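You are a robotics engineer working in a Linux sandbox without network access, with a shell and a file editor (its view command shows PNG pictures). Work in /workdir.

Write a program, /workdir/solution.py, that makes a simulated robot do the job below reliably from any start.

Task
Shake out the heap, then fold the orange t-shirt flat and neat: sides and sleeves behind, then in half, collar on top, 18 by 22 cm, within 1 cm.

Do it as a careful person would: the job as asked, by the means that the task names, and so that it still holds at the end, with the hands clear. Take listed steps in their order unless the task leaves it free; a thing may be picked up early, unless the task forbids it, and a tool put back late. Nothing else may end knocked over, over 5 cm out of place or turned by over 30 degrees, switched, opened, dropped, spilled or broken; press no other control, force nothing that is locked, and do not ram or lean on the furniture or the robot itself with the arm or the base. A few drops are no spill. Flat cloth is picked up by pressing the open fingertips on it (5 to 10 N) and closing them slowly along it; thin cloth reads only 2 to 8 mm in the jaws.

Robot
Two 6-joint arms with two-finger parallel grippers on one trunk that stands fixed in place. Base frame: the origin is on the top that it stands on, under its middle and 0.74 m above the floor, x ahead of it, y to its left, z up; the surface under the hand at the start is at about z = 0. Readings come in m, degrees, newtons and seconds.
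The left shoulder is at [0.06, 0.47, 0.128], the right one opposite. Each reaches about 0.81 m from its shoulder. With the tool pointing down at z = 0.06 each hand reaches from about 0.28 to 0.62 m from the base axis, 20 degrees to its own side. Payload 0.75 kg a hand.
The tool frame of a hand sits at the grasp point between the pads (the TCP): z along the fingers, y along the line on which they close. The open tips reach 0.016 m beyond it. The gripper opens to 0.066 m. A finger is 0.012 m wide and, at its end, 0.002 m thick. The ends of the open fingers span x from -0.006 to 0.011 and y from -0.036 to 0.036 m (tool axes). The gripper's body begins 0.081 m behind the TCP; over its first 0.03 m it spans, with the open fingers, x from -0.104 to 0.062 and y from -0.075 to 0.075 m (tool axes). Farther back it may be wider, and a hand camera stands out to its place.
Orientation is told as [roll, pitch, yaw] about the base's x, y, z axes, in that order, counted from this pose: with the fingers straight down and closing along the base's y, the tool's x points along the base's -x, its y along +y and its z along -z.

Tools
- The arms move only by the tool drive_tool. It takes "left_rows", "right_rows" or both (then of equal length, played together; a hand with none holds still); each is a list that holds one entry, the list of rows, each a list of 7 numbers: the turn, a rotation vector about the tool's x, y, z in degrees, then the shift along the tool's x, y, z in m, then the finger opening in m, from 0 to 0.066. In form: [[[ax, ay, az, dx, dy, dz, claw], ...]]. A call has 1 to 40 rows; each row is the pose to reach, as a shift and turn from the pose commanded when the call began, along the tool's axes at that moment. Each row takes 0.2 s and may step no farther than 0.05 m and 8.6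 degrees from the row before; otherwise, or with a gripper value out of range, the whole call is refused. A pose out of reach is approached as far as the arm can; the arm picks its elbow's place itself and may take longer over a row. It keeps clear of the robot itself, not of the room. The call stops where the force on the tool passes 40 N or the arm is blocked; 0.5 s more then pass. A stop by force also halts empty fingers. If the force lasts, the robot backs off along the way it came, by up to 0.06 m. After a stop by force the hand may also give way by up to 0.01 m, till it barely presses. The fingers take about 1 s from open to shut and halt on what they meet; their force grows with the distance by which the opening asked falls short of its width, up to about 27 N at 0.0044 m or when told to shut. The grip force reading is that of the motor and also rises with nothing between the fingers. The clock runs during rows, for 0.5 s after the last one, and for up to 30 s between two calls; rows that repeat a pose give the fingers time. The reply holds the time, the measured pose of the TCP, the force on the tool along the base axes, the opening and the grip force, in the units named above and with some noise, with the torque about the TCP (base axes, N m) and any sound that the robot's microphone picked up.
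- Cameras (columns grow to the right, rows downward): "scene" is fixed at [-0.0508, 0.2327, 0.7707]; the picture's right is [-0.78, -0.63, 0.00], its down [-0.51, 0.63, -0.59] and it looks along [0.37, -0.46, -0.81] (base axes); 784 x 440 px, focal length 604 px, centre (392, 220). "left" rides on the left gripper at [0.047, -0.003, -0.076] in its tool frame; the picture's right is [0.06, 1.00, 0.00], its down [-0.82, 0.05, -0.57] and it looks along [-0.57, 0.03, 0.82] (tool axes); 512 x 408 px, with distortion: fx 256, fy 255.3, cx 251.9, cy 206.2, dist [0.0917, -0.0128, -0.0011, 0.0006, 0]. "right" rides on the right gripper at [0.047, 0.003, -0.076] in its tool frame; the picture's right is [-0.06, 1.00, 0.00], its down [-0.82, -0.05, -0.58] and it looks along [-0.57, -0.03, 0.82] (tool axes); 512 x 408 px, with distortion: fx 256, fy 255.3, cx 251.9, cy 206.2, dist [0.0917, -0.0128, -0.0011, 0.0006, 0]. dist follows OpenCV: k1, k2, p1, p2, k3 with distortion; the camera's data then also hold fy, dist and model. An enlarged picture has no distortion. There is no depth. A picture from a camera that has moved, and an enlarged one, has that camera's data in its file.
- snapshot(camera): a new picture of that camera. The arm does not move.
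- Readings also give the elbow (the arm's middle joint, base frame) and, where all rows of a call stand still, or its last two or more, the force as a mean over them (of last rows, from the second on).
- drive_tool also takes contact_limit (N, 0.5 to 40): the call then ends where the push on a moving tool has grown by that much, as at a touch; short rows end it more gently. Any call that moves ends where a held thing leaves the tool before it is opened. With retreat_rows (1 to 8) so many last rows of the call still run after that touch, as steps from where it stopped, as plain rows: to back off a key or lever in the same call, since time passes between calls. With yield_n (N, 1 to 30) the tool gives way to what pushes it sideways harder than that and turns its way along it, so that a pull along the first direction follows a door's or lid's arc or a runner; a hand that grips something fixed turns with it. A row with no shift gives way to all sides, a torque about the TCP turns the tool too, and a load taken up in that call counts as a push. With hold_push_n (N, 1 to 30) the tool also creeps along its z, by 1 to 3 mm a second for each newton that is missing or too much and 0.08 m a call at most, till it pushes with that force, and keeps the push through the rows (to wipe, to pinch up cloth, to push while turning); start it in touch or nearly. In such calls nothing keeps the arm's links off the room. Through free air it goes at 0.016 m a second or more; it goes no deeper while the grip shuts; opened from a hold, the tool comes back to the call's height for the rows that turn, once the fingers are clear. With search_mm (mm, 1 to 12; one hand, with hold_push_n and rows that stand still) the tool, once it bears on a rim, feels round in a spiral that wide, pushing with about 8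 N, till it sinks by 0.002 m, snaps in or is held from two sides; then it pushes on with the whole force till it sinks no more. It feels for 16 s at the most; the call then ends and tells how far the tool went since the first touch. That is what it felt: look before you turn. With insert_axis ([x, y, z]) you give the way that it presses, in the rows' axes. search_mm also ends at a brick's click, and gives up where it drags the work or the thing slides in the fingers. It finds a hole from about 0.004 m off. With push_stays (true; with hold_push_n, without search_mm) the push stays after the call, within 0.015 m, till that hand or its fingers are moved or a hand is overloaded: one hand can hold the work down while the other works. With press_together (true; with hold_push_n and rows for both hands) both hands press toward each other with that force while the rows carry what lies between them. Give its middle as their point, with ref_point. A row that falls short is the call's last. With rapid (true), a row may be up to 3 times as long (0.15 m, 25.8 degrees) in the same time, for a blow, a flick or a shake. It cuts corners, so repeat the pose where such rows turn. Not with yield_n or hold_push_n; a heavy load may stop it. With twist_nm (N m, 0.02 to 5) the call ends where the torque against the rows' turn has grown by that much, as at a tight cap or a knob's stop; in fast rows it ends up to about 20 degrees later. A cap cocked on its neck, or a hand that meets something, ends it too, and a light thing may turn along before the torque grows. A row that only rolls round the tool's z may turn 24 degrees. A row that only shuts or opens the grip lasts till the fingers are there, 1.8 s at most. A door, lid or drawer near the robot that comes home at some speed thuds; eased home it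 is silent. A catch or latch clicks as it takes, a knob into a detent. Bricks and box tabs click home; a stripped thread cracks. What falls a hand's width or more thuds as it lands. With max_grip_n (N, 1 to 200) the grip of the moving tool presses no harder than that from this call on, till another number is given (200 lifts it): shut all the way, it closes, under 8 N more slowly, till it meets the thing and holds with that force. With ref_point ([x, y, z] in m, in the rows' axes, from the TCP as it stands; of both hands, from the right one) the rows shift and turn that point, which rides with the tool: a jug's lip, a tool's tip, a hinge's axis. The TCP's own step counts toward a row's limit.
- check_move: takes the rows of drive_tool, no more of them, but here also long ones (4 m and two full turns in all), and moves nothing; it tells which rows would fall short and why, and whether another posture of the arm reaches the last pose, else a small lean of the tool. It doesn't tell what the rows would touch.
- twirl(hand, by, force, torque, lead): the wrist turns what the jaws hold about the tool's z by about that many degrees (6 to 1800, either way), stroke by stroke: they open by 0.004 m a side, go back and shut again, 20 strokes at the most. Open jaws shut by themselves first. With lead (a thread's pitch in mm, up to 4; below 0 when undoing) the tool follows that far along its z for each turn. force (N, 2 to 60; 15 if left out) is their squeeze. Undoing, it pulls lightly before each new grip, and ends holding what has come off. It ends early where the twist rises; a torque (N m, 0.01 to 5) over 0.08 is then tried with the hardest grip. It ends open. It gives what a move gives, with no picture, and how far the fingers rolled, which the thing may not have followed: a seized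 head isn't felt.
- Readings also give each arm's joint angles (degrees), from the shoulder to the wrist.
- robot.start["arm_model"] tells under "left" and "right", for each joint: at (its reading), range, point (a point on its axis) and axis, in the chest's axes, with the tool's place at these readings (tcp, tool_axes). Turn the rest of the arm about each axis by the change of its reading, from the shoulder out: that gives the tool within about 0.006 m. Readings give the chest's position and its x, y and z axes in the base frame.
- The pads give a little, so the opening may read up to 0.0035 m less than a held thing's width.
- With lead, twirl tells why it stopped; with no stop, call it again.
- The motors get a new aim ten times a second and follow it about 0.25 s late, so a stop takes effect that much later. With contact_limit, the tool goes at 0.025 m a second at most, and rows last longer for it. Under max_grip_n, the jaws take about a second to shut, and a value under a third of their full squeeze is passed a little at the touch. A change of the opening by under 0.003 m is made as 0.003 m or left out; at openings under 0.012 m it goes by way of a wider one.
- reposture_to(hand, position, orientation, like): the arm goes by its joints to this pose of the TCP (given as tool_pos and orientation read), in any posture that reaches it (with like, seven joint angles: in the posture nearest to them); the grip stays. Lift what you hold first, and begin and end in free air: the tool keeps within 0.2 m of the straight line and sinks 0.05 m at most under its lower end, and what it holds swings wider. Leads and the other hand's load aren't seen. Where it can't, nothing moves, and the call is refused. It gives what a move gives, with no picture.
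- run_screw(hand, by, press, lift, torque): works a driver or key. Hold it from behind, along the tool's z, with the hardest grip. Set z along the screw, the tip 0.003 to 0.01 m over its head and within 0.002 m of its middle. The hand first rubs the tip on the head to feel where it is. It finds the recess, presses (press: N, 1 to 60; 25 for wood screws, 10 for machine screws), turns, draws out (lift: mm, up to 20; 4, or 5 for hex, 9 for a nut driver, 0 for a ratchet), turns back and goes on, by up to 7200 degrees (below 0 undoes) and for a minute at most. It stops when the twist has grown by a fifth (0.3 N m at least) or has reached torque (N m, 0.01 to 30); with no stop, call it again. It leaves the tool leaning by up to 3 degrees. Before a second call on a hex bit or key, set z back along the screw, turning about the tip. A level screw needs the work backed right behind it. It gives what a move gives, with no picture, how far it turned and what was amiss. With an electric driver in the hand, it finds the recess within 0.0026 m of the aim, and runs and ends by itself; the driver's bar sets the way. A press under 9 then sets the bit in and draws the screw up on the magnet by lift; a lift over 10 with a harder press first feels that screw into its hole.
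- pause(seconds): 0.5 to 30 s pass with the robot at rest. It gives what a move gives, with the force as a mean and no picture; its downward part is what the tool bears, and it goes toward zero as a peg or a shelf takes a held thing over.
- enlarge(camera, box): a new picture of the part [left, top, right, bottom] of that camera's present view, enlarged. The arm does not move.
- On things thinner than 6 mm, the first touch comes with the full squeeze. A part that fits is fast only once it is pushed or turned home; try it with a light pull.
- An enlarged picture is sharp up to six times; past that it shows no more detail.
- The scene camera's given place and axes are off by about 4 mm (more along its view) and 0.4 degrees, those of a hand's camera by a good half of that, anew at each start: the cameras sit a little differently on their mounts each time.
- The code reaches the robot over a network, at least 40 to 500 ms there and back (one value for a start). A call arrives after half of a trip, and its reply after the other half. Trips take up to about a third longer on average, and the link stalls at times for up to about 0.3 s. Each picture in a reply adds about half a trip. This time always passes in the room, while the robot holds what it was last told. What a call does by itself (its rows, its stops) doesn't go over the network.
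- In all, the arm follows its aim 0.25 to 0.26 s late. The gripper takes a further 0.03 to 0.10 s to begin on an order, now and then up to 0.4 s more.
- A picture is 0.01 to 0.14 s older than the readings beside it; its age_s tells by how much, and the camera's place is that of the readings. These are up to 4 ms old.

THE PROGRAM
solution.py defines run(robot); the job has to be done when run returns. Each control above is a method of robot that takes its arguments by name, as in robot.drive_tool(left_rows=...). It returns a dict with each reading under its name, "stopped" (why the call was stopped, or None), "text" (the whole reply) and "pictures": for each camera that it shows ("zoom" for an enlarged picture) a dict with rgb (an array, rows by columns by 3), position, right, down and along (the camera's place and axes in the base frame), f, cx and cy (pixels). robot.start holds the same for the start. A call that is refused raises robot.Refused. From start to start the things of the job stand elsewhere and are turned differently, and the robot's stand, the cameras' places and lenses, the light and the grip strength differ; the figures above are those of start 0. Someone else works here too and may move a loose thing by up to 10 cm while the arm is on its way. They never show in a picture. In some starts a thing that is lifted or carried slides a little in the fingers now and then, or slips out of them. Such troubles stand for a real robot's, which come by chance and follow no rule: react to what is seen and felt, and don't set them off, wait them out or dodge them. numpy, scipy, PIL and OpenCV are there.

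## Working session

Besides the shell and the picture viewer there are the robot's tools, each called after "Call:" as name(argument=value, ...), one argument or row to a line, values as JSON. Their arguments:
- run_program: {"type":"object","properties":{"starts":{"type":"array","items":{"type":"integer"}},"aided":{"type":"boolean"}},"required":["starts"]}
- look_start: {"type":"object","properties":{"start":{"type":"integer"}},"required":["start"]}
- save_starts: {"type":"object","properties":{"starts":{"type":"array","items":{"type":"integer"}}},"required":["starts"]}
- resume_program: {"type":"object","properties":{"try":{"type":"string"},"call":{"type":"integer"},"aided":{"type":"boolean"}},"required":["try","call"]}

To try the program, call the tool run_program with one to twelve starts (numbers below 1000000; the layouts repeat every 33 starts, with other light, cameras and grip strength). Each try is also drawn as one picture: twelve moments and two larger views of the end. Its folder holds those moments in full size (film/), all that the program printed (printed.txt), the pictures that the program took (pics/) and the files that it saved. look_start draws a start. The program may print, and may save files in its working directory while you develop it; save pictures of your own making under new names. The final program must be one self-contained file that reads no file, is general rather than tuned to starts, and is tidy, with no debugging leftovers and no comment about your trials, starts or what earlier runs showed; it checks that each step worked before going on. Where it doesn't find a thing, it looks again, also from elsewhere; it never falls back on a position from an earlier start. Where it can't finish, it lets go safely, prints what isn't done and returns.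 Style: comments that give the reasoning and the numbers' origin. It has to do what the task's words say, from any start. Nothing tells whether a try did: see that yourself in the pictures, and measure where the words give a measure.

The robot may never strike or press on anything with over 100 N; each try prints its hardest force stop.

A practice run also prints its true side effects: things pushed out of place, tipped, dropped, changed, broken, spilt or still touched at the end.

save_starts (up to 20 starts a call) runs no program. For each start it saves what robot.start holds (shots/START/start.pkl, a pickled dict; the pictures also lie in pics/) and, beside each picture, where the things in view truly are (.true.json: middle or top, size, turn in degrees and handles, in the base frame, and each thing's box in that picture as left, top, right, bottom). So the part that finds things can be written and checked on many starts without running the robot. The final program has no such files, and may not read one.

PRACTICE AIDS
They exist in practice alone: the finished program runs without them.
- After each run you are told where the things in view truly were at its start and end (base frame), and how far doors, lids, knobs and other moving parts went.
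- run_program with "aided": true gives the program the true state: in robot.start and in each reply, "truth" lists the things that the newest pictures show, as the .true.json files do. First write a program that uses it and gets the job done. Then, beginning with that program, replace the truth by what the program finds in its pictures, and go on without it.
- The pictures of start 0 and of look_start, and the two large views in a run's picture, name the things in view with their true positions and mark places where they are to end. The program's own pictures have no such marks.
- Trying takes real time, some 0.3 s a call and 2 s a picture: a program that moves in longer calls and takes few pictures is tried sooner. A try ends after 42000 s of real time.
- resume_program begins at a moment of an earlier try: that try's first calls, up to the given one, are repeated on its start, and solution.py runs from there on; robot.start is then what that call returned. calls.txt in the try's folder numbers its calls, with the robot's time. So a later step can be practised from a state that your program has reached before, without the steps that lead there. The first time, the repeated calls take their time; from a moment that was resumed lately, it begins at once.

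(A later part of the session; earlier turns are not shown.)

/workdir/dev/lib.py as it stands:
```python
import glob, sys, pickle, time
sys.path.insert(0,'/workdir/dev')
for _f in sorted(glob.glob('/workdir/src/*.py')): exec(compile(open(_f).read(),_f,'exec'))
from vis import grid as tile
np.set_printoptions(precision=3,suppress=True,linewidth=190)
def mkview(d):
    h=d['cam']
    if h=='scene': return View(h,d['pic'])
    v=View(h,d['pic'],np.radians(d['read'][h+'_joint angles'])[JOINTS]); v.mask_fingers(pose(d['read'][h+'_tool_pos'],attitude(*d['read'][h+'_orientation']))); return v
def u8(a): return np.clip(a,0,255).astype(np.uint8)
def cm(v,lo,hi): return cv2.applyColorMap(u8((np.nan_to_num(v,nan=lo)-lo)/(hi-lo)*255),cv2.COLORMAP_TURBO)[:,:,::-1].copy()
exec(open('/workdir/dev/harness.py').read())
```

```bash
cd /workdir; cat src/c_move.py src/d_see.py src/e_eyes.py src/f_shape.py dev/harness.py
```

```text
# ---------------------------------------------------------------- moving

FIRM = 0.0017                             # a pinch that reads less holds only the tip of a pleat


class OutOfReach(Exception):
    """A planned path has a pose that an arm cannot take; nothing has moved."""


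class Hands:
    """Both arms. Takes true poses, and keeps the joint angles last commanded, as rows start there."""

    def __init__(self, robot):
        self.robot, self.state = robot, robot.start
        self.arms = {side: Arm(robot.start, side) for side in SIDES}
        self.aim = {side: self.joints(side) for side in SIDES}
        self.opening = {side: WIDE for side in SIDES}

    def joints(self, side):
        return np.radians(self.state[f"{side}_joint angles"])[JOINTS]

    def read(self, side):
        return pose(self.state[f"{side}_tool_pos"], attitude(*self.state[f"{side}_orientation"]))

    def where(self, side):
        arm, q = self.arms[side], self.joints(side)
        return arm.true_pose(q) @ np.linalg.inv(arm.read_pose(q)) @ self.read(side)

    def aimed(self, side):
        return self.arms[side].true_pose(self.aim[side])

    def holds(self, side, least=0.0008):
        """Shut on nothing, the jaws read 0; a pinch of the shirt reads 2 mm or more."""
        return self.opening[side] == 0 and self.state[f"{side}_width"] > least

    def drive(self, paths, **options):
        """Plays lists of (joint angles, opening). Returns False if they were cut short."""
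        for first in range(0, len(next(iter(paths.values()))), 40):
            rows = {}
            for side, path in paths.items():
                arm, path = self.arms[side], path[first:first + 40]
                back = np.linalg.inv(arm.read_pose(self.aim[side]))
                steps = [(back @ arm.read_pose(q), opening) for q, opening in path]
                rows[f"{side}_rows"] = [[[*np.degrees(rotation_vector(T[:3, :3])).tolist(), *T[:3, 3].tolist(), float(opening)]
                                         for T, opening in steps]]
                self.aim[side], self.opening[side] = path[-1]
            self.state = self.robot.drive_tool(**rows, **options)
            if self.state["stopped"] or "as far as the arm can" in self.state["text"]:
                self.aim.update({side: self.joints(side) for side in paths})
                return False
        return True

    def lines(self, routes, pace=0.04, turn=8.0):
        """Rows along straight legs; routes has for each hand as many (pose, opening) as there are legs."""
        paths = {side: [] for side in routes}
        q = {side: self.aim[side] for side in routes}
        for leg in zip(*routes.values()):
            legs = {side: (self.arms[side].true_pose(q[side]), *end) for side, end in zip(routes, leg)}
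            count = max(1, max(int(np.ceil(max(np.divide(gap(A, B), (pace, turn))) - 0.01)) for A, B, _ in legs.values()))
            for k in range(count):
                ends = {side: self.arms[side].solve(between(A, B, (k + 1) / count), q[side]) for side, (A, B, _) in legs.items()}
                for side, steps in self.steps(q, ends, 1.15 * pace, turn + 0.3).items():
                    paths[side] += [(step, legs[side][2]) for step in steps]
                q = ends
        return paths

    def steps(self, starts, ends, pace, turn):
        """Even steps of the joints, as few as keep each row within that length and turn."""
        if any(q is None for q in ends.values()):
            raise OutOfReach()
        for count in range(1, 120):
            paths = {side: np.linspace(starts[side], q, count + 1) for side, q in ends.items()}
            poses = [[self.arms[side].read_pose(q) for q in path] for side, path in paths.items()]
            if all(np.less(gap(A, B), (pace, turn)).all() for path in poses for A, B in zip(path, path[1:])):
                break
        return {side: path[1:] for side, path in paths.items()}

    def follow(self, routes, pace=0.04, turn=8.0, **options):
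        return self.drive(self.lines(routes, pace, turn), **options)

    def travel(self, goals, opening=WIDE, true=True):
        """Through free air by the joints, which stay in range all the way; a last row lets them settle."""
        ends = {side: self.arms[side].reach(goal, true) for side, goal in goals.items()}
        paths = self.steps(self.aim, ends, 0.048, 8.3)
        return self.drive({side: [(q, opening) for q in (*path, path[-1])] for side, path in paths.items()})

    def nearest(self, side, goal):
        """The pose that the arm takes for goal, with whatever lean it needs."""
        q = self.arms[side].reach(goal)
        if q is None:
            raise OutOfReach()
        return self.arms[side].true_pose(q)

    def place(self, side, position, orientation):
        """Goes to a pose as read, whatever was commanded before."""
        q = self.arms[side].reach(pose(position, attitude(*orientation)), true=False)
        self.state = self.robot.reposture_to(hand=side, position=list(position), orientation=list(orientation),
                                             like=np.insert(np.degrees(q), 2, 0.0).tolist())
        self.aim[side] = self.joints(side) if self.state["stopped"] else q

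    def shut(self, goals, opening, slide):
        """Closes the jaws over a second while the tools slide; True if each then holds cloth well."""
        self.follow({side: [(shifted(T, share * np.r_[slide[side], 0.0]), (1 - share) * opening)
                            for share in (0.2, 0.4, 0.6, 0.8, 1.0, 1.0, 1.0)] for side, T in goals.items()}, max_grip_n=25)
        for _ in range(4):                      # the gripper is sometimes late
            if all(not self.holds(side) or self.state[f"{side}_finger_force"] > 6 for side in goals):
                break
            self.follow({side: [(self.aimed(side), 0.0)] * 2 for side in goals})
        return all(self.holds(side, FIRM) for side in goals)

    def let_go(self, sides, opening=0.035):
        """Opens only so far that the fingers push no cloth aside, then rises."""
        self.follow({side: [(self.aimed(side), opening)] for side in sides})
        self.follow({side: [(shifted(self.aimed(side), 0.09 * UP), opening)] for side in sides}, 0.03)

    def view(self, camera):
        picture = self.robot.snapshot(camera=camera)["pictures"][camera]
        if camera == "scene":
            return View(camera, picture)
        view = View(camera, picture, self.joints(camera))
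        view.mask_fingers(self.read(camera), self.state[f"{camera}_width"])
        return view


def across(v):
    """The level direction a quarter turn to the left of v."""
    return np.array([-v[1], v[0]])


def grip(xy, height, facing, lean=(0.0, 0.0)):
    """The tool's pose with the middle of its fingertips at that place and height.

    The camera looks toward facing, and the jaws close across that. The fingers point down, then
    lean toward the direction of lean by its length in degrees.
    """
    y = np.r_[across(unit(facing)), 0.0]
    R = rotation(np.radians([lean[1], -lean[0], 0.0])) @ np.array([np.cross(y, -UP), y, -UP]).T
    return pose(np.r_[xy, height] - TIP * R[:, 2], R)


def swing(a, b, height, landing, facing, leans):
    """Poses on an arc from a over to b, as a page is turned, going from one lean to the other."""
    shares = np.arange(1, 9) / 8
    return [grip(a + (b - a) * (1 - np.cos(np.pi * t)) / 2, (1 - t) * 0.014 + t * landing + height * np.sin(np.pi * t),
                 facing, (1 - t) * leans[0] + t * leans[1]) for t in shares]


# ---------------------------------------------------------------- seeing the shirt

MAP = Grid(0.002, (0.03, 0.60), (-0.402, 0.402))
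CLOTH = 0.004                             # the height of the shirt's edge over the table
POLE = 0.045                              # the radius of the trunk's foot


def grown(mask, metres):
    return cv2.dilate(mask.astype(np.uint8), disc(metres / MAP.cell)) > 0


def shrunk(mask, metres):
    return ~grown(~mask, metres)


def largest(mask):
    labels, count = ndimage.label(mask)
    return labels == 1 + np.argmax(np.bincount(labels.ravel())[1:]) if count else mask


def hull(mask):
    filled = np.zeros(mask.shape, np.uint8)
    if mask.any():
        cv2.fillConvexPoly(filled, cv2.convexHull(cv2.findNonZero(mask.astype(np.uint8))), 1)
    return filled > 0


def wood_levels(colour, free):
    """The wood's colour, carried on smoothly under the shirt; None if too little wood shows."""
    colour, free = colour[1::3, 1::3], free[1::3, 1::3]
    x, y = np.moveaxis(MAP.xy[1::3, 1::3] - [0.3, 0.0], -1, 0)
    terms = np.dstack([np.ones(x.shape), x, y, x * x, x * y, y * y])
    if free.sum() < 150:
        return None

    def trend(values, wood):
        return terms @ np.linalg.solve(terms[wood].T @ terms[wood] + np.diag([0, 0.1, 0.1, 0.02, 0.02, 0.02]),
                                       terms[wood].T @ values[wood])

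    # The shirt has less blue than the wood, so the palest cells are wood.
    yellow = colour[..., 0]
    wood = free & (yellow < np.percentile(yellow[free], 20) + 0.13)
    for _ in range(4):
        over = yellow - trend(yellow, wood)
        wood = free & (over < 0.08) & (over > -0.25)
        if wood.sum() < 50:
            return None
    smooth = trend(colour, wood)
    smooth += blur((colour - smooth) * wood[..., None], 4) / (blur(wood, 4)[..., None] + 0.02)
    return cv2.resize(smooth.astype(np.float32), MAP.shape[::-1])


def shirt_score(view, near, height=CLOTH):
    """For each cell 0 on wood, about 1 on the shirt and nan where hidden; and where it is white."""
    rgb, clear = view.on_table(MAP, height)
    r, g, b = np.moveaxis(blur(np.log(rgb + 3), 0.6), -1, 0)
    colour = np.dstack([g - b, r - g, g])
    grey = grown(shrunk(r - b < 0.2, 0.004), 0.010)
    wood = wood_levels(colour, clear & ~grey & ~near)
    if wood is None:
        return np.full(MAP.shape, np.nan, np.float32), np.zeros(MAP.shape, bool)
    yellow, red, light = np.moveaxis(colour - wood, -1, 0)
    # log(green / blue) is 0.33 higher on the shirt, less where glare pales both. In strong light
    # the shirt's red and green reach the picture's ceiling: it is then brighter and less red.
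    blown = 1.3 * np.clip(-red, 0, 0.15) * np.clip(light / 0.08, 0, 1)
    blown += near * np.clip(light - 0.05, 0, 0.18) * np.clip((0.10 - red) / 0.06, 0, 1)
    score = (np.maximum(yellow, 0) + blown) / np.clip(0.9 * wood[..., 0], 0.2, 0.33)
    white = clear & (r - b < 0.3) & (yellow + red < -0.15) & (light > -0.05)
    return np.where(clear & ~grey, score, np.nan).astype(np.float32), white


def relief(views):
    """The cloth's height in each cell: that at which the views agree best on its mottled weave."""
    heights, middle = np.arange(-0.002, 0.056, 0.002), 0.012
    maps = [np.dstack(texture(*view.on_table(MAP, middle), MAP.cell)) for view in views]
    agreement = []
    for height in heights:
        total, squares, count = np.zeros((3, *MAP.shape), np.float32)
        for view, layers in zip(views, maps):
            # From one height to another, a view's map grows about the spot under its camera.
            scale = (view.true[2, 3] - height) / (view.true[2, 3] - middle)
            warp = np.c_[scale * np.eye(2), (1 - scale) * MAP.index(view.true[:2, 3])[::-1]]
            detail, weight = cv2.split(cv2.warpAffine(layers, warp, MAP.shape[::-1]))
            total, squares, count = total + detail, squares + detail ** 2, count + weight
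        agreement.append(blur((total ** 2 - squares) / np.maximum(count * (count - 1), 1), 0.005 / MAP.cell))
    weight = np.exp((np.array(agreement) - np.max(agreement, 0)) / 0.01)
    return cv2.medianBlur((np.tensordot(heights, weight, 1) / weight.sum(0)).astype(np.float32), 5)


class Sight:
    """The shirt's footprint and height from several views.

    A single view smears what is high over the table behind it, so a cell counts as shirt only if
    two views in three show it so. Each round keeps the last one's shirt out of the wood's model.
    """

    def __init__(self, views):
        near = np.zeros(MAP.shape, bool)
        for _ in range(4):
            scores, white = map(np.array, zip(*(shirt_score(view, near) for view in views)))
            seen = np.isfinite(scores).sum(0)
            ranked = np.sort(np.nan_to_num(scores, nan=9.0), 0)
            self.score = np.where(seen >= 2, np.take_along_axis(ranked, seen[None] // 3, 0)[0], 0.0)
            # A blurred edge lies where the score is half of what the cloth beside it has.
            level = np.clip(0.5 * cv2.dilate(blur(self.score, 1.0), disc(0.008 / MAP.cell)), 0.22, 0.6)
            cloth = largest(grown(shrunk(self.score > level, 0.004), 0.004))
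            self.white = grown(shrunk(white.sum(0) >= np.maximum(2, seen), 0.004), 0.004)
            self.white &= shrunk(grown(cloth, 0.05), 0.045) & (np.linalg.norm(MAP.xy, axis=2) > POLE + 0.02)
            self.mask = ndimage.binary_fill_holes(cloth | (grown(self.white, 0.012) & shrunk(grown(cloth, 0.05), 0.05)))
            likely = grown(shrunk((np.nan_to_num(scores) > 0.3).sum(0) >= np.maximum(2, seen / 2), 0.002), 0.008)
            near = grown(hull(largest(likely | self.mask)), 0.008)
        self.area = self.mask.sum() * MAP.cell ** 2
        self.height = relief(views) * self.mask


class Eyes:
    """Surveys of the table with both hands' cameras and the scene camera."""

    # Places and orientations of the left hand, mirrored for the right: as high as the wrist's range
    # allows, and such that the fingers hide another part of the table each time.
    STANDS = [((0.20, 0.30, 0.355), (0, 6, -70)), ((0.20, 0.14, 0.38), (-20, 12, 0)),
              ((0.33, 0.13, 0.31), (-15, 10, 0)), ((0.42, 0.17, 0.27), (0, 0, -115))]

    def __init__(self, hands):
        self.hands, self.calibration, self.calibrated = hands, Calibration(hands.arms), False

    def stand(self, number, side):
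        position, orientation = self.STANDS[number]
        return np.multiply(position, (1, SIGN[side], 1)), np.multiply(orientation, (SIGN[side], 1, SIGN[side]))

    def go(self, number):
        goals = {side: self.stand(number, side) for side in SIDES}
        self.hands.travel({side: pose(p, attitude(*o)) for side, (p, o) in goals.items()}, true=False)

    def look(self):
        views = []
        for number in range(len(self.STANDS)):
            self.go(number)
            views += [self.hands.view(camera) for camera in SIDES + ("scene",) * (number == 0)]
        self.matches = self.calibration.update(views, not self.calibrated)
        self.calibrated, self.views, self.sight = True, views, Sight(views)
        return self.sight

    def moved(self):
        """How far the shirt's outline has shifted in the scene camera since the last look, roughly."""
        then, now = next(view for view in self.views if view.camera == "scene"), self.hands.view("scene")
        now.true, near = then.true, grown(hull(self.sight.mask), 0.03)
        old, new = (shirt_score(view, near)[0] for view in (then, now))
        changed = grown(shrunk((old > 0.6) & (new < 0.25) | (old < 0.15) & (new > 0.7), 0.002), 0.002) & near
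        rim = self.sight.mask & ~shrunk(self.sight.mask, MAP.cell) & np.isfinite(old + new)
        return MAP.cell * changed.sum() / max(rim.sum(), 100)


# ---------------------------------------------------------------- the shirt's shape

def outline(mask):
    rim = max(cv2.findContours(mask.astype(np.uint8), cv2.RETR_EXTERNAL, cv2.CHAIN_APPROX_NONE)[0], key=len)
    return MAP.place(rim[:, 0, ::-1])


def far_ends(sight):
    """For each hand a spot just inside one of the outline's two farthest ends, and the way outward."""
    rim, cells = outline(sight.mask), MAP.xy[sight.mask]
    apart = np.linalg.norm(rim[:, None] - rim[None], axis=2)
    ends = sorted(rim[list(np.unravel_index(apart.argmax(), apart.shape))], key=lambda end: -end[1])
    found = {}
    for side, end in zip(SIDES, ends):
        outward = SIGN[side] * unit(ends[0] - ends[1])
        found[side] = cells[((end - cells) @ outward < 0.03) & (np.linalg.norm(cells - end, axis=1) < 0.05)].mean(0), outward
    return found


def line_fit(t, values):
    """Slope and intercept of a line through most of the points."""
    weight = np.ones(len(t))
    for _ in range(5):
        line = np.polyfit(t, values, 1, w=weight)
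        weight = 1 / np.hypot(1, (values - np.polyval(line, t)) / 0.003)
    return line


class Layout:
    """Coordinates on a shirt whose hem lies away from the robot (far 1) or toward it (far -1).

    u runs from the hem toward the collar, v from the middle line to the robot's left. The sides'
    edges over the first `plain` metres give the direction.
    """

    def __init__(self, sight, plain=0.17, far=1):
        self.sight, self.far, self.points = sight, far, MAP.xy[sight.mask]
        rim = outline(sight.mask)
        left, right = (rim[np.argmax(rim @ [far, 0.5 * SIGN[side]])] for side in SIDES)
        self.set_axes((left + right) / 2, far * across(unit(left - right)))
        us = np.arange(0.04, plain, 0.004)
        for _ in range(3):
            lines = np.array([line_fit(us, SIGN[side] * self.edge(side, us)) for side in SIDES])
            self.half = np.polyval(lines[0] - lines[1], us.mean()) / 2
            slope, middle = lines.mean(0)
            hem = np.median(self.hem(middle + np.linspace(-0.8, 0.8, 15) * self.half))
            self.set_axes(self.xy(hem, middle), unit(self.u + slope * self.v))
        self.length = self.cells[:, 0].max()

    def set_axes(self, origin, u):
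        self.origin, self.u, self.v = origin, u, -self.far * across(u)
        self.cells = self.uv(self.points)

    def uv(self, xy):
        return (xy - self.origin) @ np.array([self.u, self.v]).T

    def xy(self, u, v):
        return self.origin + np.multiply.outer(u, self.u) + np.multiply.outer(v, self.v)

    def extent(self, axis, sign, places):
        """How far the cloth goes along one axis, at these places on the other; 0 where there is none."""
        found = [sign * self.cells[np.abs(self.cells[:, 1 - axis] - place) < 0.002, axis] for place in np.ravel(places)]
        return np.reshape([f.max() + MAP.cell / 4 if len(f) else 0.0 for f in found], np.shape(places))

    def edge(self, side, u):
        return self.extent(1, SIGN[side], u)

    def top(self, v):
        return self.extent(0, 1, v)

    def hem(self, v):
        return -self.extent(0, -1, v)

    def cuff(self, side):
        """The outer corner of a sleeve, as u and distance from the middle."""
        cells = self.cells[self.cells[:, 0] > 0.18] * [1.0, SIGN[side]]
        reach = cells @ [0.25, 1.0]
        return cells[reach > reach.max() - 0.004].mean(0)

    def height(self, u, v):
        return MAP.at(self.sight.height, self.xy(*np.broadcast_arrays(u, v)))

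    def renewed(self, sight, side, edge, length):
        """The same coordinates in a later sight, by the hem and by one side, which lay at that v."""
        new = copy.copy(self)
        new.sight, new.points = sight, MAP.xy[sight.mask]
        new.set_axes(self.origin, self.u)
        us = np.arange(0.04, length, 0.004)
        for _ in range(3):
            slope, start = line_fit(us, SIGN[side] * new.edge(side, us))
            hem = np.median(new.hem(start - SIGN[side] * np.linspace(0.02, 0.15, 14)))
            new.set_axes(new.xy(hem, start - SIGN[side] * edge), unit(new.u + slope * new.v))
        new.length = new.cells[:, 0].max()
        return new

    def seam(self, side, v):
        """The u at which a turned-down shoulder begins at that distance from the middle, or None.

        Its seam stands as a roll 0.03 m wide and 0.01 m above the body, and slopes by about 0.55.
        """
        us, vs = np.arange(0.06, self.length - 0.03, 0.002), v + np.linspace(-0.012, 0.024, 10)
        heights = self.height(us[None], SIGN[side] * vs[:, None])
        raised = np.clip(heights - np.median(heights[:, :25]), 0, 0.01)
        # The first step up on the way from the hem counts, so raised cloth already passed is a penalty.
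        steps = ndimage.correlate1d(raised, np.repeat([-0.1, 0.1], 10), axis=1, mode="nearest")
        steps -= np.cumsum(raised, 1) / 50
        if np.median(steps.max(1)) < 0.003:
            return None
        return np.median(us[steps.argmax(1)] - 0.55 * (vs - v))
# development only: logging proxy, state for resuming, pictures
import os, re, time, pickle, warnings, traceback
warnings.simplefilter('ignore')
np.set_printoptions(precision=3,suppress=True,linewidth=220)
START=int(re.search(r'start(\d+)',os.getcwd()).group(1)) if re.search(r'start(\d+)',os.getcwd()) else -1
def log(*a):
    with open('log.txt','a') as f: print(*a,file=f)
class Proxy:
    def __init__(s,robot):
        s._r=robot; s.start=robot.start; s.Refused=robot.Refused; s.n=0; s.hands=None; s.eyes=None; s.truth=robot.start.get('truth'); s.T0=time.time(); s.arm_start=robot.start
    def __getattr__(s,name):
        f=getattr(s._r,name)
        def call(**kw):
            t0=time.time(); r=f(**kw); s.n+=1
            if r.get('truth'): s.truth=r['truth']
            if 'left_tool_pos' in r:
                h=s.hands; opts={k:v for k,v in kw.items() if not k.endswith('_rows')}
                n=max([len(v[0]) for k,v in kw.items() if k.endswith('_rows')]+[0])
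                log(f"#{s.n} {name} rows={n} {opts if name=='drive_tool' else ''} t={r['time']} real={time.time()-t0:.0f}/{time.time()-s.T0:.0f} stopped={r['stopped']}", *[l[:150] for l in r['text'].split('\n') if 'reach' in l or 'sound' in l][:2])
                if h is not None:
                    old=h.state; h.state=r
                    for side in SIDES:
                        if name!='drive_tool' or side+'_rows' in kw:
                            log(f"    {side[0]} tips {tips(h.where(side))*1000} off {((tips(h.where(side))-tips(h.aimed(side)))*1000).round(1)} F {r[side+'_force']} w {r[side+'_width']} {r[side+'_finger_force']} lag {np.degrees(h.aim[side]-h.joints(side)).round(1)}")
                    h.state=old
                    with open('moves.pkl','ab') as g: pickle.dump((s.n,kw,{k:v for k,v in r.items() if k!='pictures'},dict(h.aim)),g)
                    if s.eyes is not None:
                        os.makedirs('state',exist_ok=True); c=s.eyes.calibration
                        pickle.dump(dict(start={k:v for k,v in s.arm_start.items() if k!='pictures'},state={k:v for k,v in r.items() if k!='pictures'},aim=h.aim,opening=h.opening,mean=c.mean,information=c.information,calibrated=s.eyes.calibrated),open(f'state/{s.n}.pkl','wb'))
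            return r
        return call
def setup(robot,resume=None):
    P=Proxy(robot)
    if 'arm_model' not in robot.start:
        st=pickle.load(open(f'/workdir/runs/{resume[0]}/state/{resume[1]}.pkl','rb')); P.start=P.arm_start=st['start']; P.n=resume[1]
    hands=Hands(P); eyes=Eyes(hands); P.hands=hands; P.eyes=eyes
    if 'arm_model' not in robot.start:
        hands.state,hands.aim,hands.opening=st['state'],st['aim'],st['opening']
        c=eyes.calibration; c.mean,c.information,eyes.calibrated=st['mean'],st['information'],st['calibrated']
        for side,arm in hands.arms.items(): arm.offset=c.mean[c.FIRST[side]:c.FIRST[side]+6].copy()
    return P,hands,eyes
def fused(views,grid=None,height=None):
    grid=grid or MAP
    st=np.array([np.where(u[...,None],r*(150/np.median(v.rgb[::4,::4,1])),np.nan) for v in views for r,u in [v.on_table(grid,CLOTH if height is None else height)]])
    st[np.broadcast_to((redness(st)<0.12)[...,None]&(st[...,1:2]<150),st.shape)]=np.nan
    return np.clip(np.nan_to_num(np.nanmedian(st,0))*0.9,0,255).astype(np.uint8)
def keep(P,eyes,sight,tag,marks=()):
    name=f'look{P.n:03d}_{tag}'
    pickle.dump(dict(views=[dict(v.__dict__,rgb=cv2.imencode('.png',v.rgb)[1],clear=cv2.imencode('.png',v.clear)[1]) for v in eyes.views],truth=P.truth),open(name+'.pkl','wb'))
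    im=fused(eyes.views).copy()
    c,_=cv2.findContours(sight.mask.astype(np.uint8),cv2.RETR_EXTERNAL,cv2.CHAIN_APPROX_NONE)
    for k in c: im[k[::3,0,1],k[::3,0,0]]=(0,0,255)
    for x in (0.1,0.2,0.3,0.4,0.5):
        for y in (-0.3,-0.2,-0.1,0,0.1,0.2,0.3):
            r,cc=MAP.index((x,y)).round().astype(int); im[r,cc-1:cc+2]=im[r-1:r+2,cc]=(0,90,0)
    for m in marks: cv2.circle(im,tuple(MAP.index(m[:2]).round().astype(int)[::-1].tolist()),3,(0,255,0),1)
    if P.truth:
        t=P.truth[0]
        for m in list(t['own_corners'])+[t['neck']]: cv2.circle(im,tuple(MAP.index(m[:2]).round().astype(int)[::-1].tolist()),2,(255,0,255),-1)
        log('   truth',{k:t[k] for k in t if k not in('name','box')})
    cv2.putText(im,f"{START} {name} {'open' if P.truth and P.truth[0].get('lies_open') else ''}",(3,12),0,0.45,(0,0,0))
    cv2.imwrite(name+'.png',im[:,:,::-1]); log(f'   {name} area {sight.area:.4f} matches {eyes.matches} offsets',*[np.degrees(a.offset).round(1) for a in eyes.hands.arms.values()])
def load_look(path):
    d=pickle.load(open(path,'rb')); vs=[]
    for e in d['views']:
        v=View.__new__(View); v.__dict__=dict(e,rgb=cv2.imdecode(e['rgb'],-1),clear=cv2.imdecode(e['clear'],-1)); vs.append(v)
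    return vs,d['truth']
```

```bash
cd /workdir; for s in 0 1 2 3 4 5 6 7 8 9 10 11; do echo "=== $s"; grep -E "^(PINCH|MOVED|CARRY|flat|strip|rect|\{)" runs/017_start$s/log.txt | cut -c1-200 | sed -e 's/np.float64//g' | awk '/^MOVED/{printf "M%.4f ",$2; next} /^PINCH/{printf "P:%s%s%s ",substr($2,1,1),$3,$4; next} /^CARRY/{printf "C:%s | ",substr($2,1,1); next} {print}'; echo; done; ls runs/017_start1
```

```text
=== 0
{'v': 0.085, 'arc': 0.08, 'bite': (0.02, 0.044), 'order': 'sh', 'cuff': 0.012, 'hem': (0.0, 0.03, 0.01, 0.02, 20), 'top': 0.01, 'end': -0.02}
M0.0011 P:T[0.0044,0.0041] M0.0017 P:F[0.0022,0.0] M0.0016 P:F[0.0019,0.0] M0.0021 P:F[0.0022,0.0] flat half 0.17760267825181303 length 0.3705112335428075 [ 0.543 -0.046] [-0.892  0.452] 0.108052 [array([0.319, 0.172]), array([0.182, 0.283])]

=== 1
{'v': 0.105, 'arc': 0.08, 'bite': (0.02, 0.044), 'order': 'sh', 'cuff': 0.012, 'hem': (0.0, 0.03, 0.01, 0.02, 20), 'top': 0.018, 'end': -0.01}
M0.0000 P:T[0.0031,0.0044] M0.0047 P:T[0.0022,0.0022] C:T | flat half 0.15865196378457186 length 0.4296039641225798 [ 0.521 -0.007] [-1.    -0.009] 0.14088799999999999 [array([0.327, 0.227]), array([0.308, 0.237])]
M0.0000 P:T[0.0032,0.066] C:T | M0.0000 P:T[0.002,0.066] C:T | M0.0003 P:T[0.066,0.0036] C:T | M0.0004 P:T[0.066,0.0026] C:T | strip half 0.08324089643795418 length 0.4332361338617588
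M0.0003 P:T[0.0043,0.0044] C:T | rect [0.222 0.2  ]

=== 2
{'v': 0.085, 'arc': 0.11, 'bite': (0.02, 0.044), 'order': 'hs', 'cuff': 0.012, 'hem': (0.0, 0.03, 0.01, 0.02, 20), 'top': 0.01, 'end': -0.02}
M0.0090 P:T[0.0027,0.0043] M0.0073 P:T[0.0022,0.0019] C:T | flat half 0.15727510217571358 length 0.425781128224823 [ 0.526 -0.003] [-1.     0.007] 0.125972 [array([0.277, 0.169]), array([0.267, 0.191])]
M0.0008 P:T[0.0019,0.0659] C:T | M0.0043 P:T[0.0049,0.0659] C:T | M0.0002 P:T[0.0659,0.0022] C:T | M0.0016 P:T[0.0659,0.0041] C:T | strip half 0.08224715665075216 length 0.4275384443905068
M0.0156 P:T[0.0046,0.0027] C:T | rect [0.187 0.218]

=== 3
{'v': 0.105, 'arc': 0.11, 'bite': (0.02, 0.044), 'order': 'sh', 'cuff': 0.032, 'hem': (0.0, 0.03, 0.01, 0.02, 20), 'top': 0.018, 'end': -0.01}
M0.0036 P:T[0.0034,0.0036] M0.0138 P:T[0.002,0.0022] C:T | flat half 0.15788126116492948 length 0.4277731314871912 [ 0.527 -0.028] [-0.997  0.078] 0.129628 [array([0.313, 0.164]), array([0.299, 0.178])]
M0.0027 P:T[0.0062,0.0661] C:T | M0.0003 P:T[0.0034,0.0661] C:T | M0.0099 P:T[0.0661,0.0039] C:T | M0.0046 P:T[0.0661,0.0034] C:T | strip half 0.08795079217504799 length 0.4327996204967473
M0.0197 P:T[0.0045,0.0042] C:T | rect [0.234 0.215]

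=== 4
{'v': 0.085, 'arc': 0.08, 'bite': (0.016, 0.036), 'order': 'sh', 'cuff': 0.032, 'hem': (0.0, 0.03, 0.01, 0.02, 20), 'top': 0.01, 'end': -0.02}
M0.0050 P:T[0.0027,0.0046] M0.0072 P:F[0.0019,0.0] M0.0081 P:F[0.0019,0.0003] M0.0078 P:F[0.0019,0.0] flat half 0.1568350691073649 length 0.3016063786028773 [ 0.544 -0.027] [-0.996  0.088] 0.09892 [array([0.29 , 0.229]), array([0.263, 0.243])]

=== 5
{'v': 0.105, 'arc': 0.08, 'bite': (0.016, 0.036), 'order': 'hs', 'cuff': 0.032, 'hem': (0.0, 0.03, 0.01, 0.02, 20), 'top': 0.018, 'end': -0.01}
M0.0024 P:T[0.0033,0.0045] M0.0029 P:T[0.0024,0.0024] C:T | flat half 0.14684810563725154 length 0.3274251113620918 [ 0.405 -0.018] [-0.999  0.034] 0.09837599999999999 [array([0.183, 0.258]), array([0.227, 0.193])]

=== 6
{'v': 0.085, 'arc': 0.11, 'bite': (0.016, 0.036), 'order': 'sh', 'cuff': 0.012, 'hem': (0.005, 0.036, 0.012, 0.026, 0), 'top': 0.01, 'end': -0.02}
M0.0016 P:T[0.0027,0.0072] M0.0035 P:T[0.0019,0.0019] C:T | flat half 0.15756547297270815 length 0.4410075663228145 [ 0.533 -0.019] [-0.997  0.072] 0.13563999999999998 [array([0.331, 0.2  ]), array([0.262, 0.202])]
M0.0001 P:T[0.0053,0.0661] C:T | M0.0004 P:T[0.0068,0.0661] C:T | M0.0001 P:T[0.0657,0.0053] C:T | M0.0000 P:T[0.0657,0.0034] C:T | strip half 0.08787723786842051 length 0.4415238545143128
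M0.0009 P:T[0.003,0.0023] C:T | rect [0.179 0.231]

=== 7
{'v': 0.105, 'arc': 0.11, 'bite': (0.016, 0.036), 'order': 'sh', 'cuff': 0.012, 'hem': (0.005, 0.036, 0.012, 0.026, 0), 'top': 0.018, 'end': -0.01}
M0.0019 P:T[0.0034,0.0046] M0.0115 P:T[0.0024,0.0019] C:T | flat half 0.1591128410135453 length 0.4217037005308394 [0.517 0.005] [-0.999  0.034] 0.12917599999999999 [array([0.316, 0.185]), array([0.263, 0.198])]
M0.0003 P:T[0.0034,0.0659] C:T | M0.0014 P:T[0.0035,0.0659] C:T | M0.0002 P:T[0.0654,0.0038] C:T | M0.0003 P:T[0.0654,0.0038] C:T | strip half 0.08949683472769904 length 0.42864473674492454
M0.0009 P:T[0.003,0.0034] C:T | rect [0.191 0.227]

=== 8
{'v': 0.085, 'arc': 0.08, 'bite': (0.024, 0.048), 'order': 'hs', 'cuff': 0.012, 'hem': (0.005, 0.036, 0.012, 0.026, 0), 'top': 0.01, 'end': -0.02}
M0.0033 P:T[0.0029,0.0078] M0.0055 P:T[0.0021,0.0023] C:T | flat half 0.15659932365315718 length 0.42175925412924997 [ 0.524 -0.01 ] [-0.992  0.129] 0.13994399999999999 [array([0.321, 0.235]), array([0.305, 0.237])]
M0.0031 P:T[0.0046,0.0659] C:T | M0.0006 P:T[0.0029,0.0659] C:T | M0.0001 P:T[0.0657,0.0029] C:T | M0.0001 P:T[0.0657,0.0027] C:T | strip half 0.08511373891283794 length 0.4137242836367582
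M0.0017 P:T[0.0032,0.0034] C:T | rect [0.197 0.224]

=== 9
{'v': 0.105, 'arc': 0.08, 'bite': (0.024, 0.048), 'order': 'sh', 'cuff': 0.032, 'hem': (0.005, 0.036, 0.012, 0.026, 0), 'top': 0.018, 'end': -0.01}
M0.0043 P:T[0.0031,0.0045] M0.0094 P:T[0.0022,0.0025] C:T | flat half 0.15779360330503703 length 0.42328602561041684 [ 0.521 -0.024] [-0.989  0.147] 0.140612 [array([0.324, 0.229]), array([0.307, 0.24 ])]
M0.0025 P:T[0.0025,0.0655] C:T | M0.0010 P:T[0.0034,0.0655] C:T | M0.0052 P:T[0.0661,0.0022] C:T | M0.0000 P:T[0.0661,0.0022] C:T | strip half 0.09010843541462292 length 0.4276848953020747
M0.0069 P:T[0.0022,0.0028] C:T | rect [0.222 0.207]

=== 10
{'v': 0.085, 'arc': 0.11, 'bite': (0.024, 0.048), 'order': 'sh', 'cuff': 0.032, 'hem': (0.005, 0.036, 0.012, 0.026, 0), 'top': 0.01, 'end': -0.02}
M0.0000 P:T[0.0032,0.0044] M0.0020 P:F[0.0,0.0] M0.0015 P:F[0.0,0.0019] M0.0018 P:T[0.0019,0.0021] C:T | flat half 0.15748721667971607 length 0.41918797979461525 [ 0.528 -0.026] [-0.989  0.146] 0.126836 [array([0.293, 0.19 ]), array([0.255, 0.197])]
M0.0000 P:T[0.0032,0.0659] C:T | M0.0001 P:T[0.0029,0.0659] C:T | M0.0003 P:F[0.0659,0.0017] M0.0004 P:T[0.0659,0.0021] C:T | M0.0000 P:T[0.0659,0.0029] C:T | strip half 0.08940093311661815 length 0.4096090357862289
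M0.0004 P:T[0.0032,0.0038] C:T | rect [0.203 0.216]

=== 11
{'v': 0.105, 'arc': 0.11, 'bite': (0.024, 0.048), 'order': 'hs', 'cuff': 0.032, 'hem': (0.005, 0.036, 0.012, 0.026, 0), 'top': 0.018, 'end': -0.01}
M0.0007 P:T[0.0022,0.0044] M0.0047 P:T[0.0024,0.0019] C:T | flat half 0.15663701154885443 length 0.4314464519023459 [ 0.524 -0.014] [-0.997  0.076] 0.129688 [array([0.3  , 0.174]), array([0.268, 0.19 ])]
M0.0010 P:T[0.0027,0.066] C:T | M0.0033 P:T[0.0036,0.066] C:T | M0.0002 P:T[0.066,0.0024] C:T | M0.0000 P:T[0.066,0.0049] C:T | strip half 0.08558655705541184 length 0.4324012733242358
M0.0013 P:T[0.0036,0.0024] C:T | rect [0.196 0.233]

calls.txt
film
film.png
log.txt
look015_heap.pkl
look015_heap.png
look038_flop.pkl
look038_flop.png
look061_flat.pkl
look061_flat.png
look084_side_s_left.pkl
look084_side_s_left.png
look107_side_h_left.pkl
look107_side_h_left.png
look130_side_s_right.pkl
look130_side_s_right.png
look153_side_h_right.pkl
look153_side_h_right.png
look176_end.pkl
look176_end.png
moves.pkl
pics
printed.txt
solution.py
state
```

```bash
cd /workdir; cat dev/steps.py dev/hall.py dev/mont.py; rm -f /tmp/m.png; python dev/steps.py 017 0,1,2,3,4,5,6,7,8,9,10,11 flop,flat 6
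```

```text
import sys; sys.path.insert(0,'/workdir/dev')
from lib import *
# steps.py run starts tags : one row a start, the saved look pictures cropped
ims=[]; tags=sys.argv[3].split(','); n=0
for s in sys.argv[2].split(','):
    fs=[f for f in sorted(glob.glob(f'runs/{sys.argv[1]}_start{s}/look*.png')) if any(t in f.split('/')[-1] for t in tags)]
    ims.append([cv2.imread(f)[:,66:336,::-1].copy() for f in fs])
    for im,f in zip(ims[-1],fs): cv2.putText(im,s+' '+f.split('look')[-1][:-4],(3,280),0,0.45,(0,0,0))
n=max(map(len,ims)); blank=np.zeros((285,270,3),np.uint8)
if len(sys.argv)>4: n=int(sys.argv[4]); tile([i for r in ims for i in r],n)
else: tile([i for r in ims for i in r+[blank]*(n-len(r))],n)
import sys; sys.path.insert(0,'/workdir/dev')
from lib import *
# hall.py cols files...: picture and height side by side
ims=[]
for f in sys.argv[2:]:
    vs,t=load_look(f); S=Sight(vs); h=cm(S.height,0,0.04); h[~S.mask]=40; a=fused(vs,MAP,np.where(S.mask,S.height,CLOTH))
    cv2.putText(h,f.replace('runs/','')[:-4]+(f" {t[0].get('lies_open')}" if t else ''),(3,12),0,0.4,(255,255,255)); ims+=[a,h]
tile(ims,int(sys.argv[1]))
import sys
from PIL import Image, ImageDraw
def mont(files, out='/tmp/m.png', cols=3, w=640):
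    ims=[]
    for f in files:
        im=Image.open(f).convert('RGB'); s=w/im.size[0]
        im=im.resize((w,int(im.size[1]*s)),Image.LANCZOS)
        d=ImageDraw.Draw(im); t='/'.join(f.split('/')[-3:]); d.rectangle([0,0,6*len(t)+4,12],fill=(0,0,0)); d.text((2,0),t,fill=(255,255,0)); ims.append(im)
    rows=[ims[i:i+cols] for i in range(0,len(ims),cols)]
    H=sum(max(i.size[1] for i in r) for r in rows)
    m=Image.new('RGB',(w*min(cols,len(ims)),H)); y=0
    for r in rows:
        for k,i in enumerate(r): m.paste(i,(k*w,y))
        y+=max(i.size[1] for i in r)
    m.save(out)
if __name__=='__main__':
    mont(sys.argv[3:],cols=int(sys.argv[1]),w=int(sys.argv[2]))
```

View /tmp/m.png

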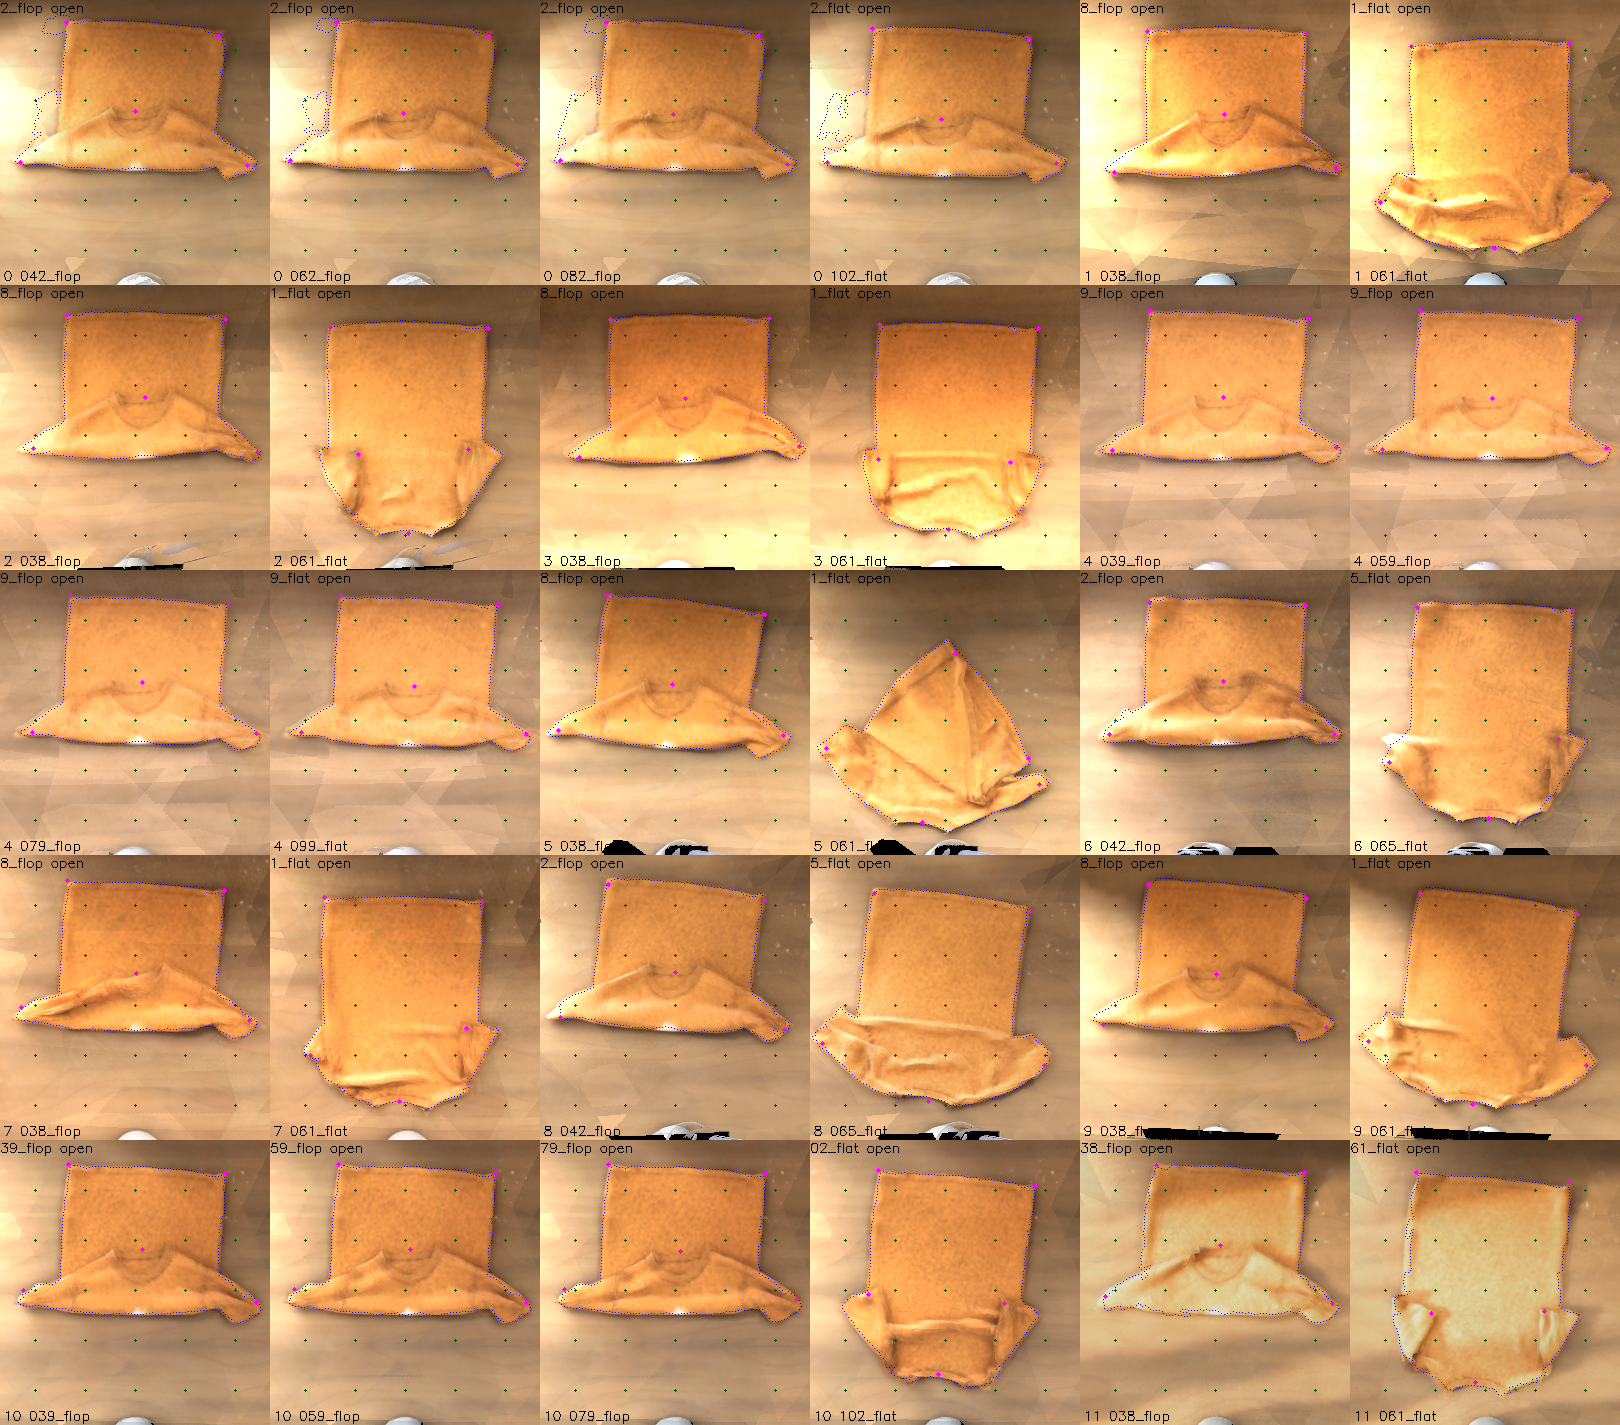

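```bash
cd /workdir; rm -f /tmp/m.png; python dev/steps.py 017 1,2,3,6,7 flat,side,end; cp /tmp/m.png /tmp/m1.png; python dev/steps.py 017 8,9,10,11 flat,side,end; cp /tmp/m.png /tmp/m2.png
```

```text
(no output)
```

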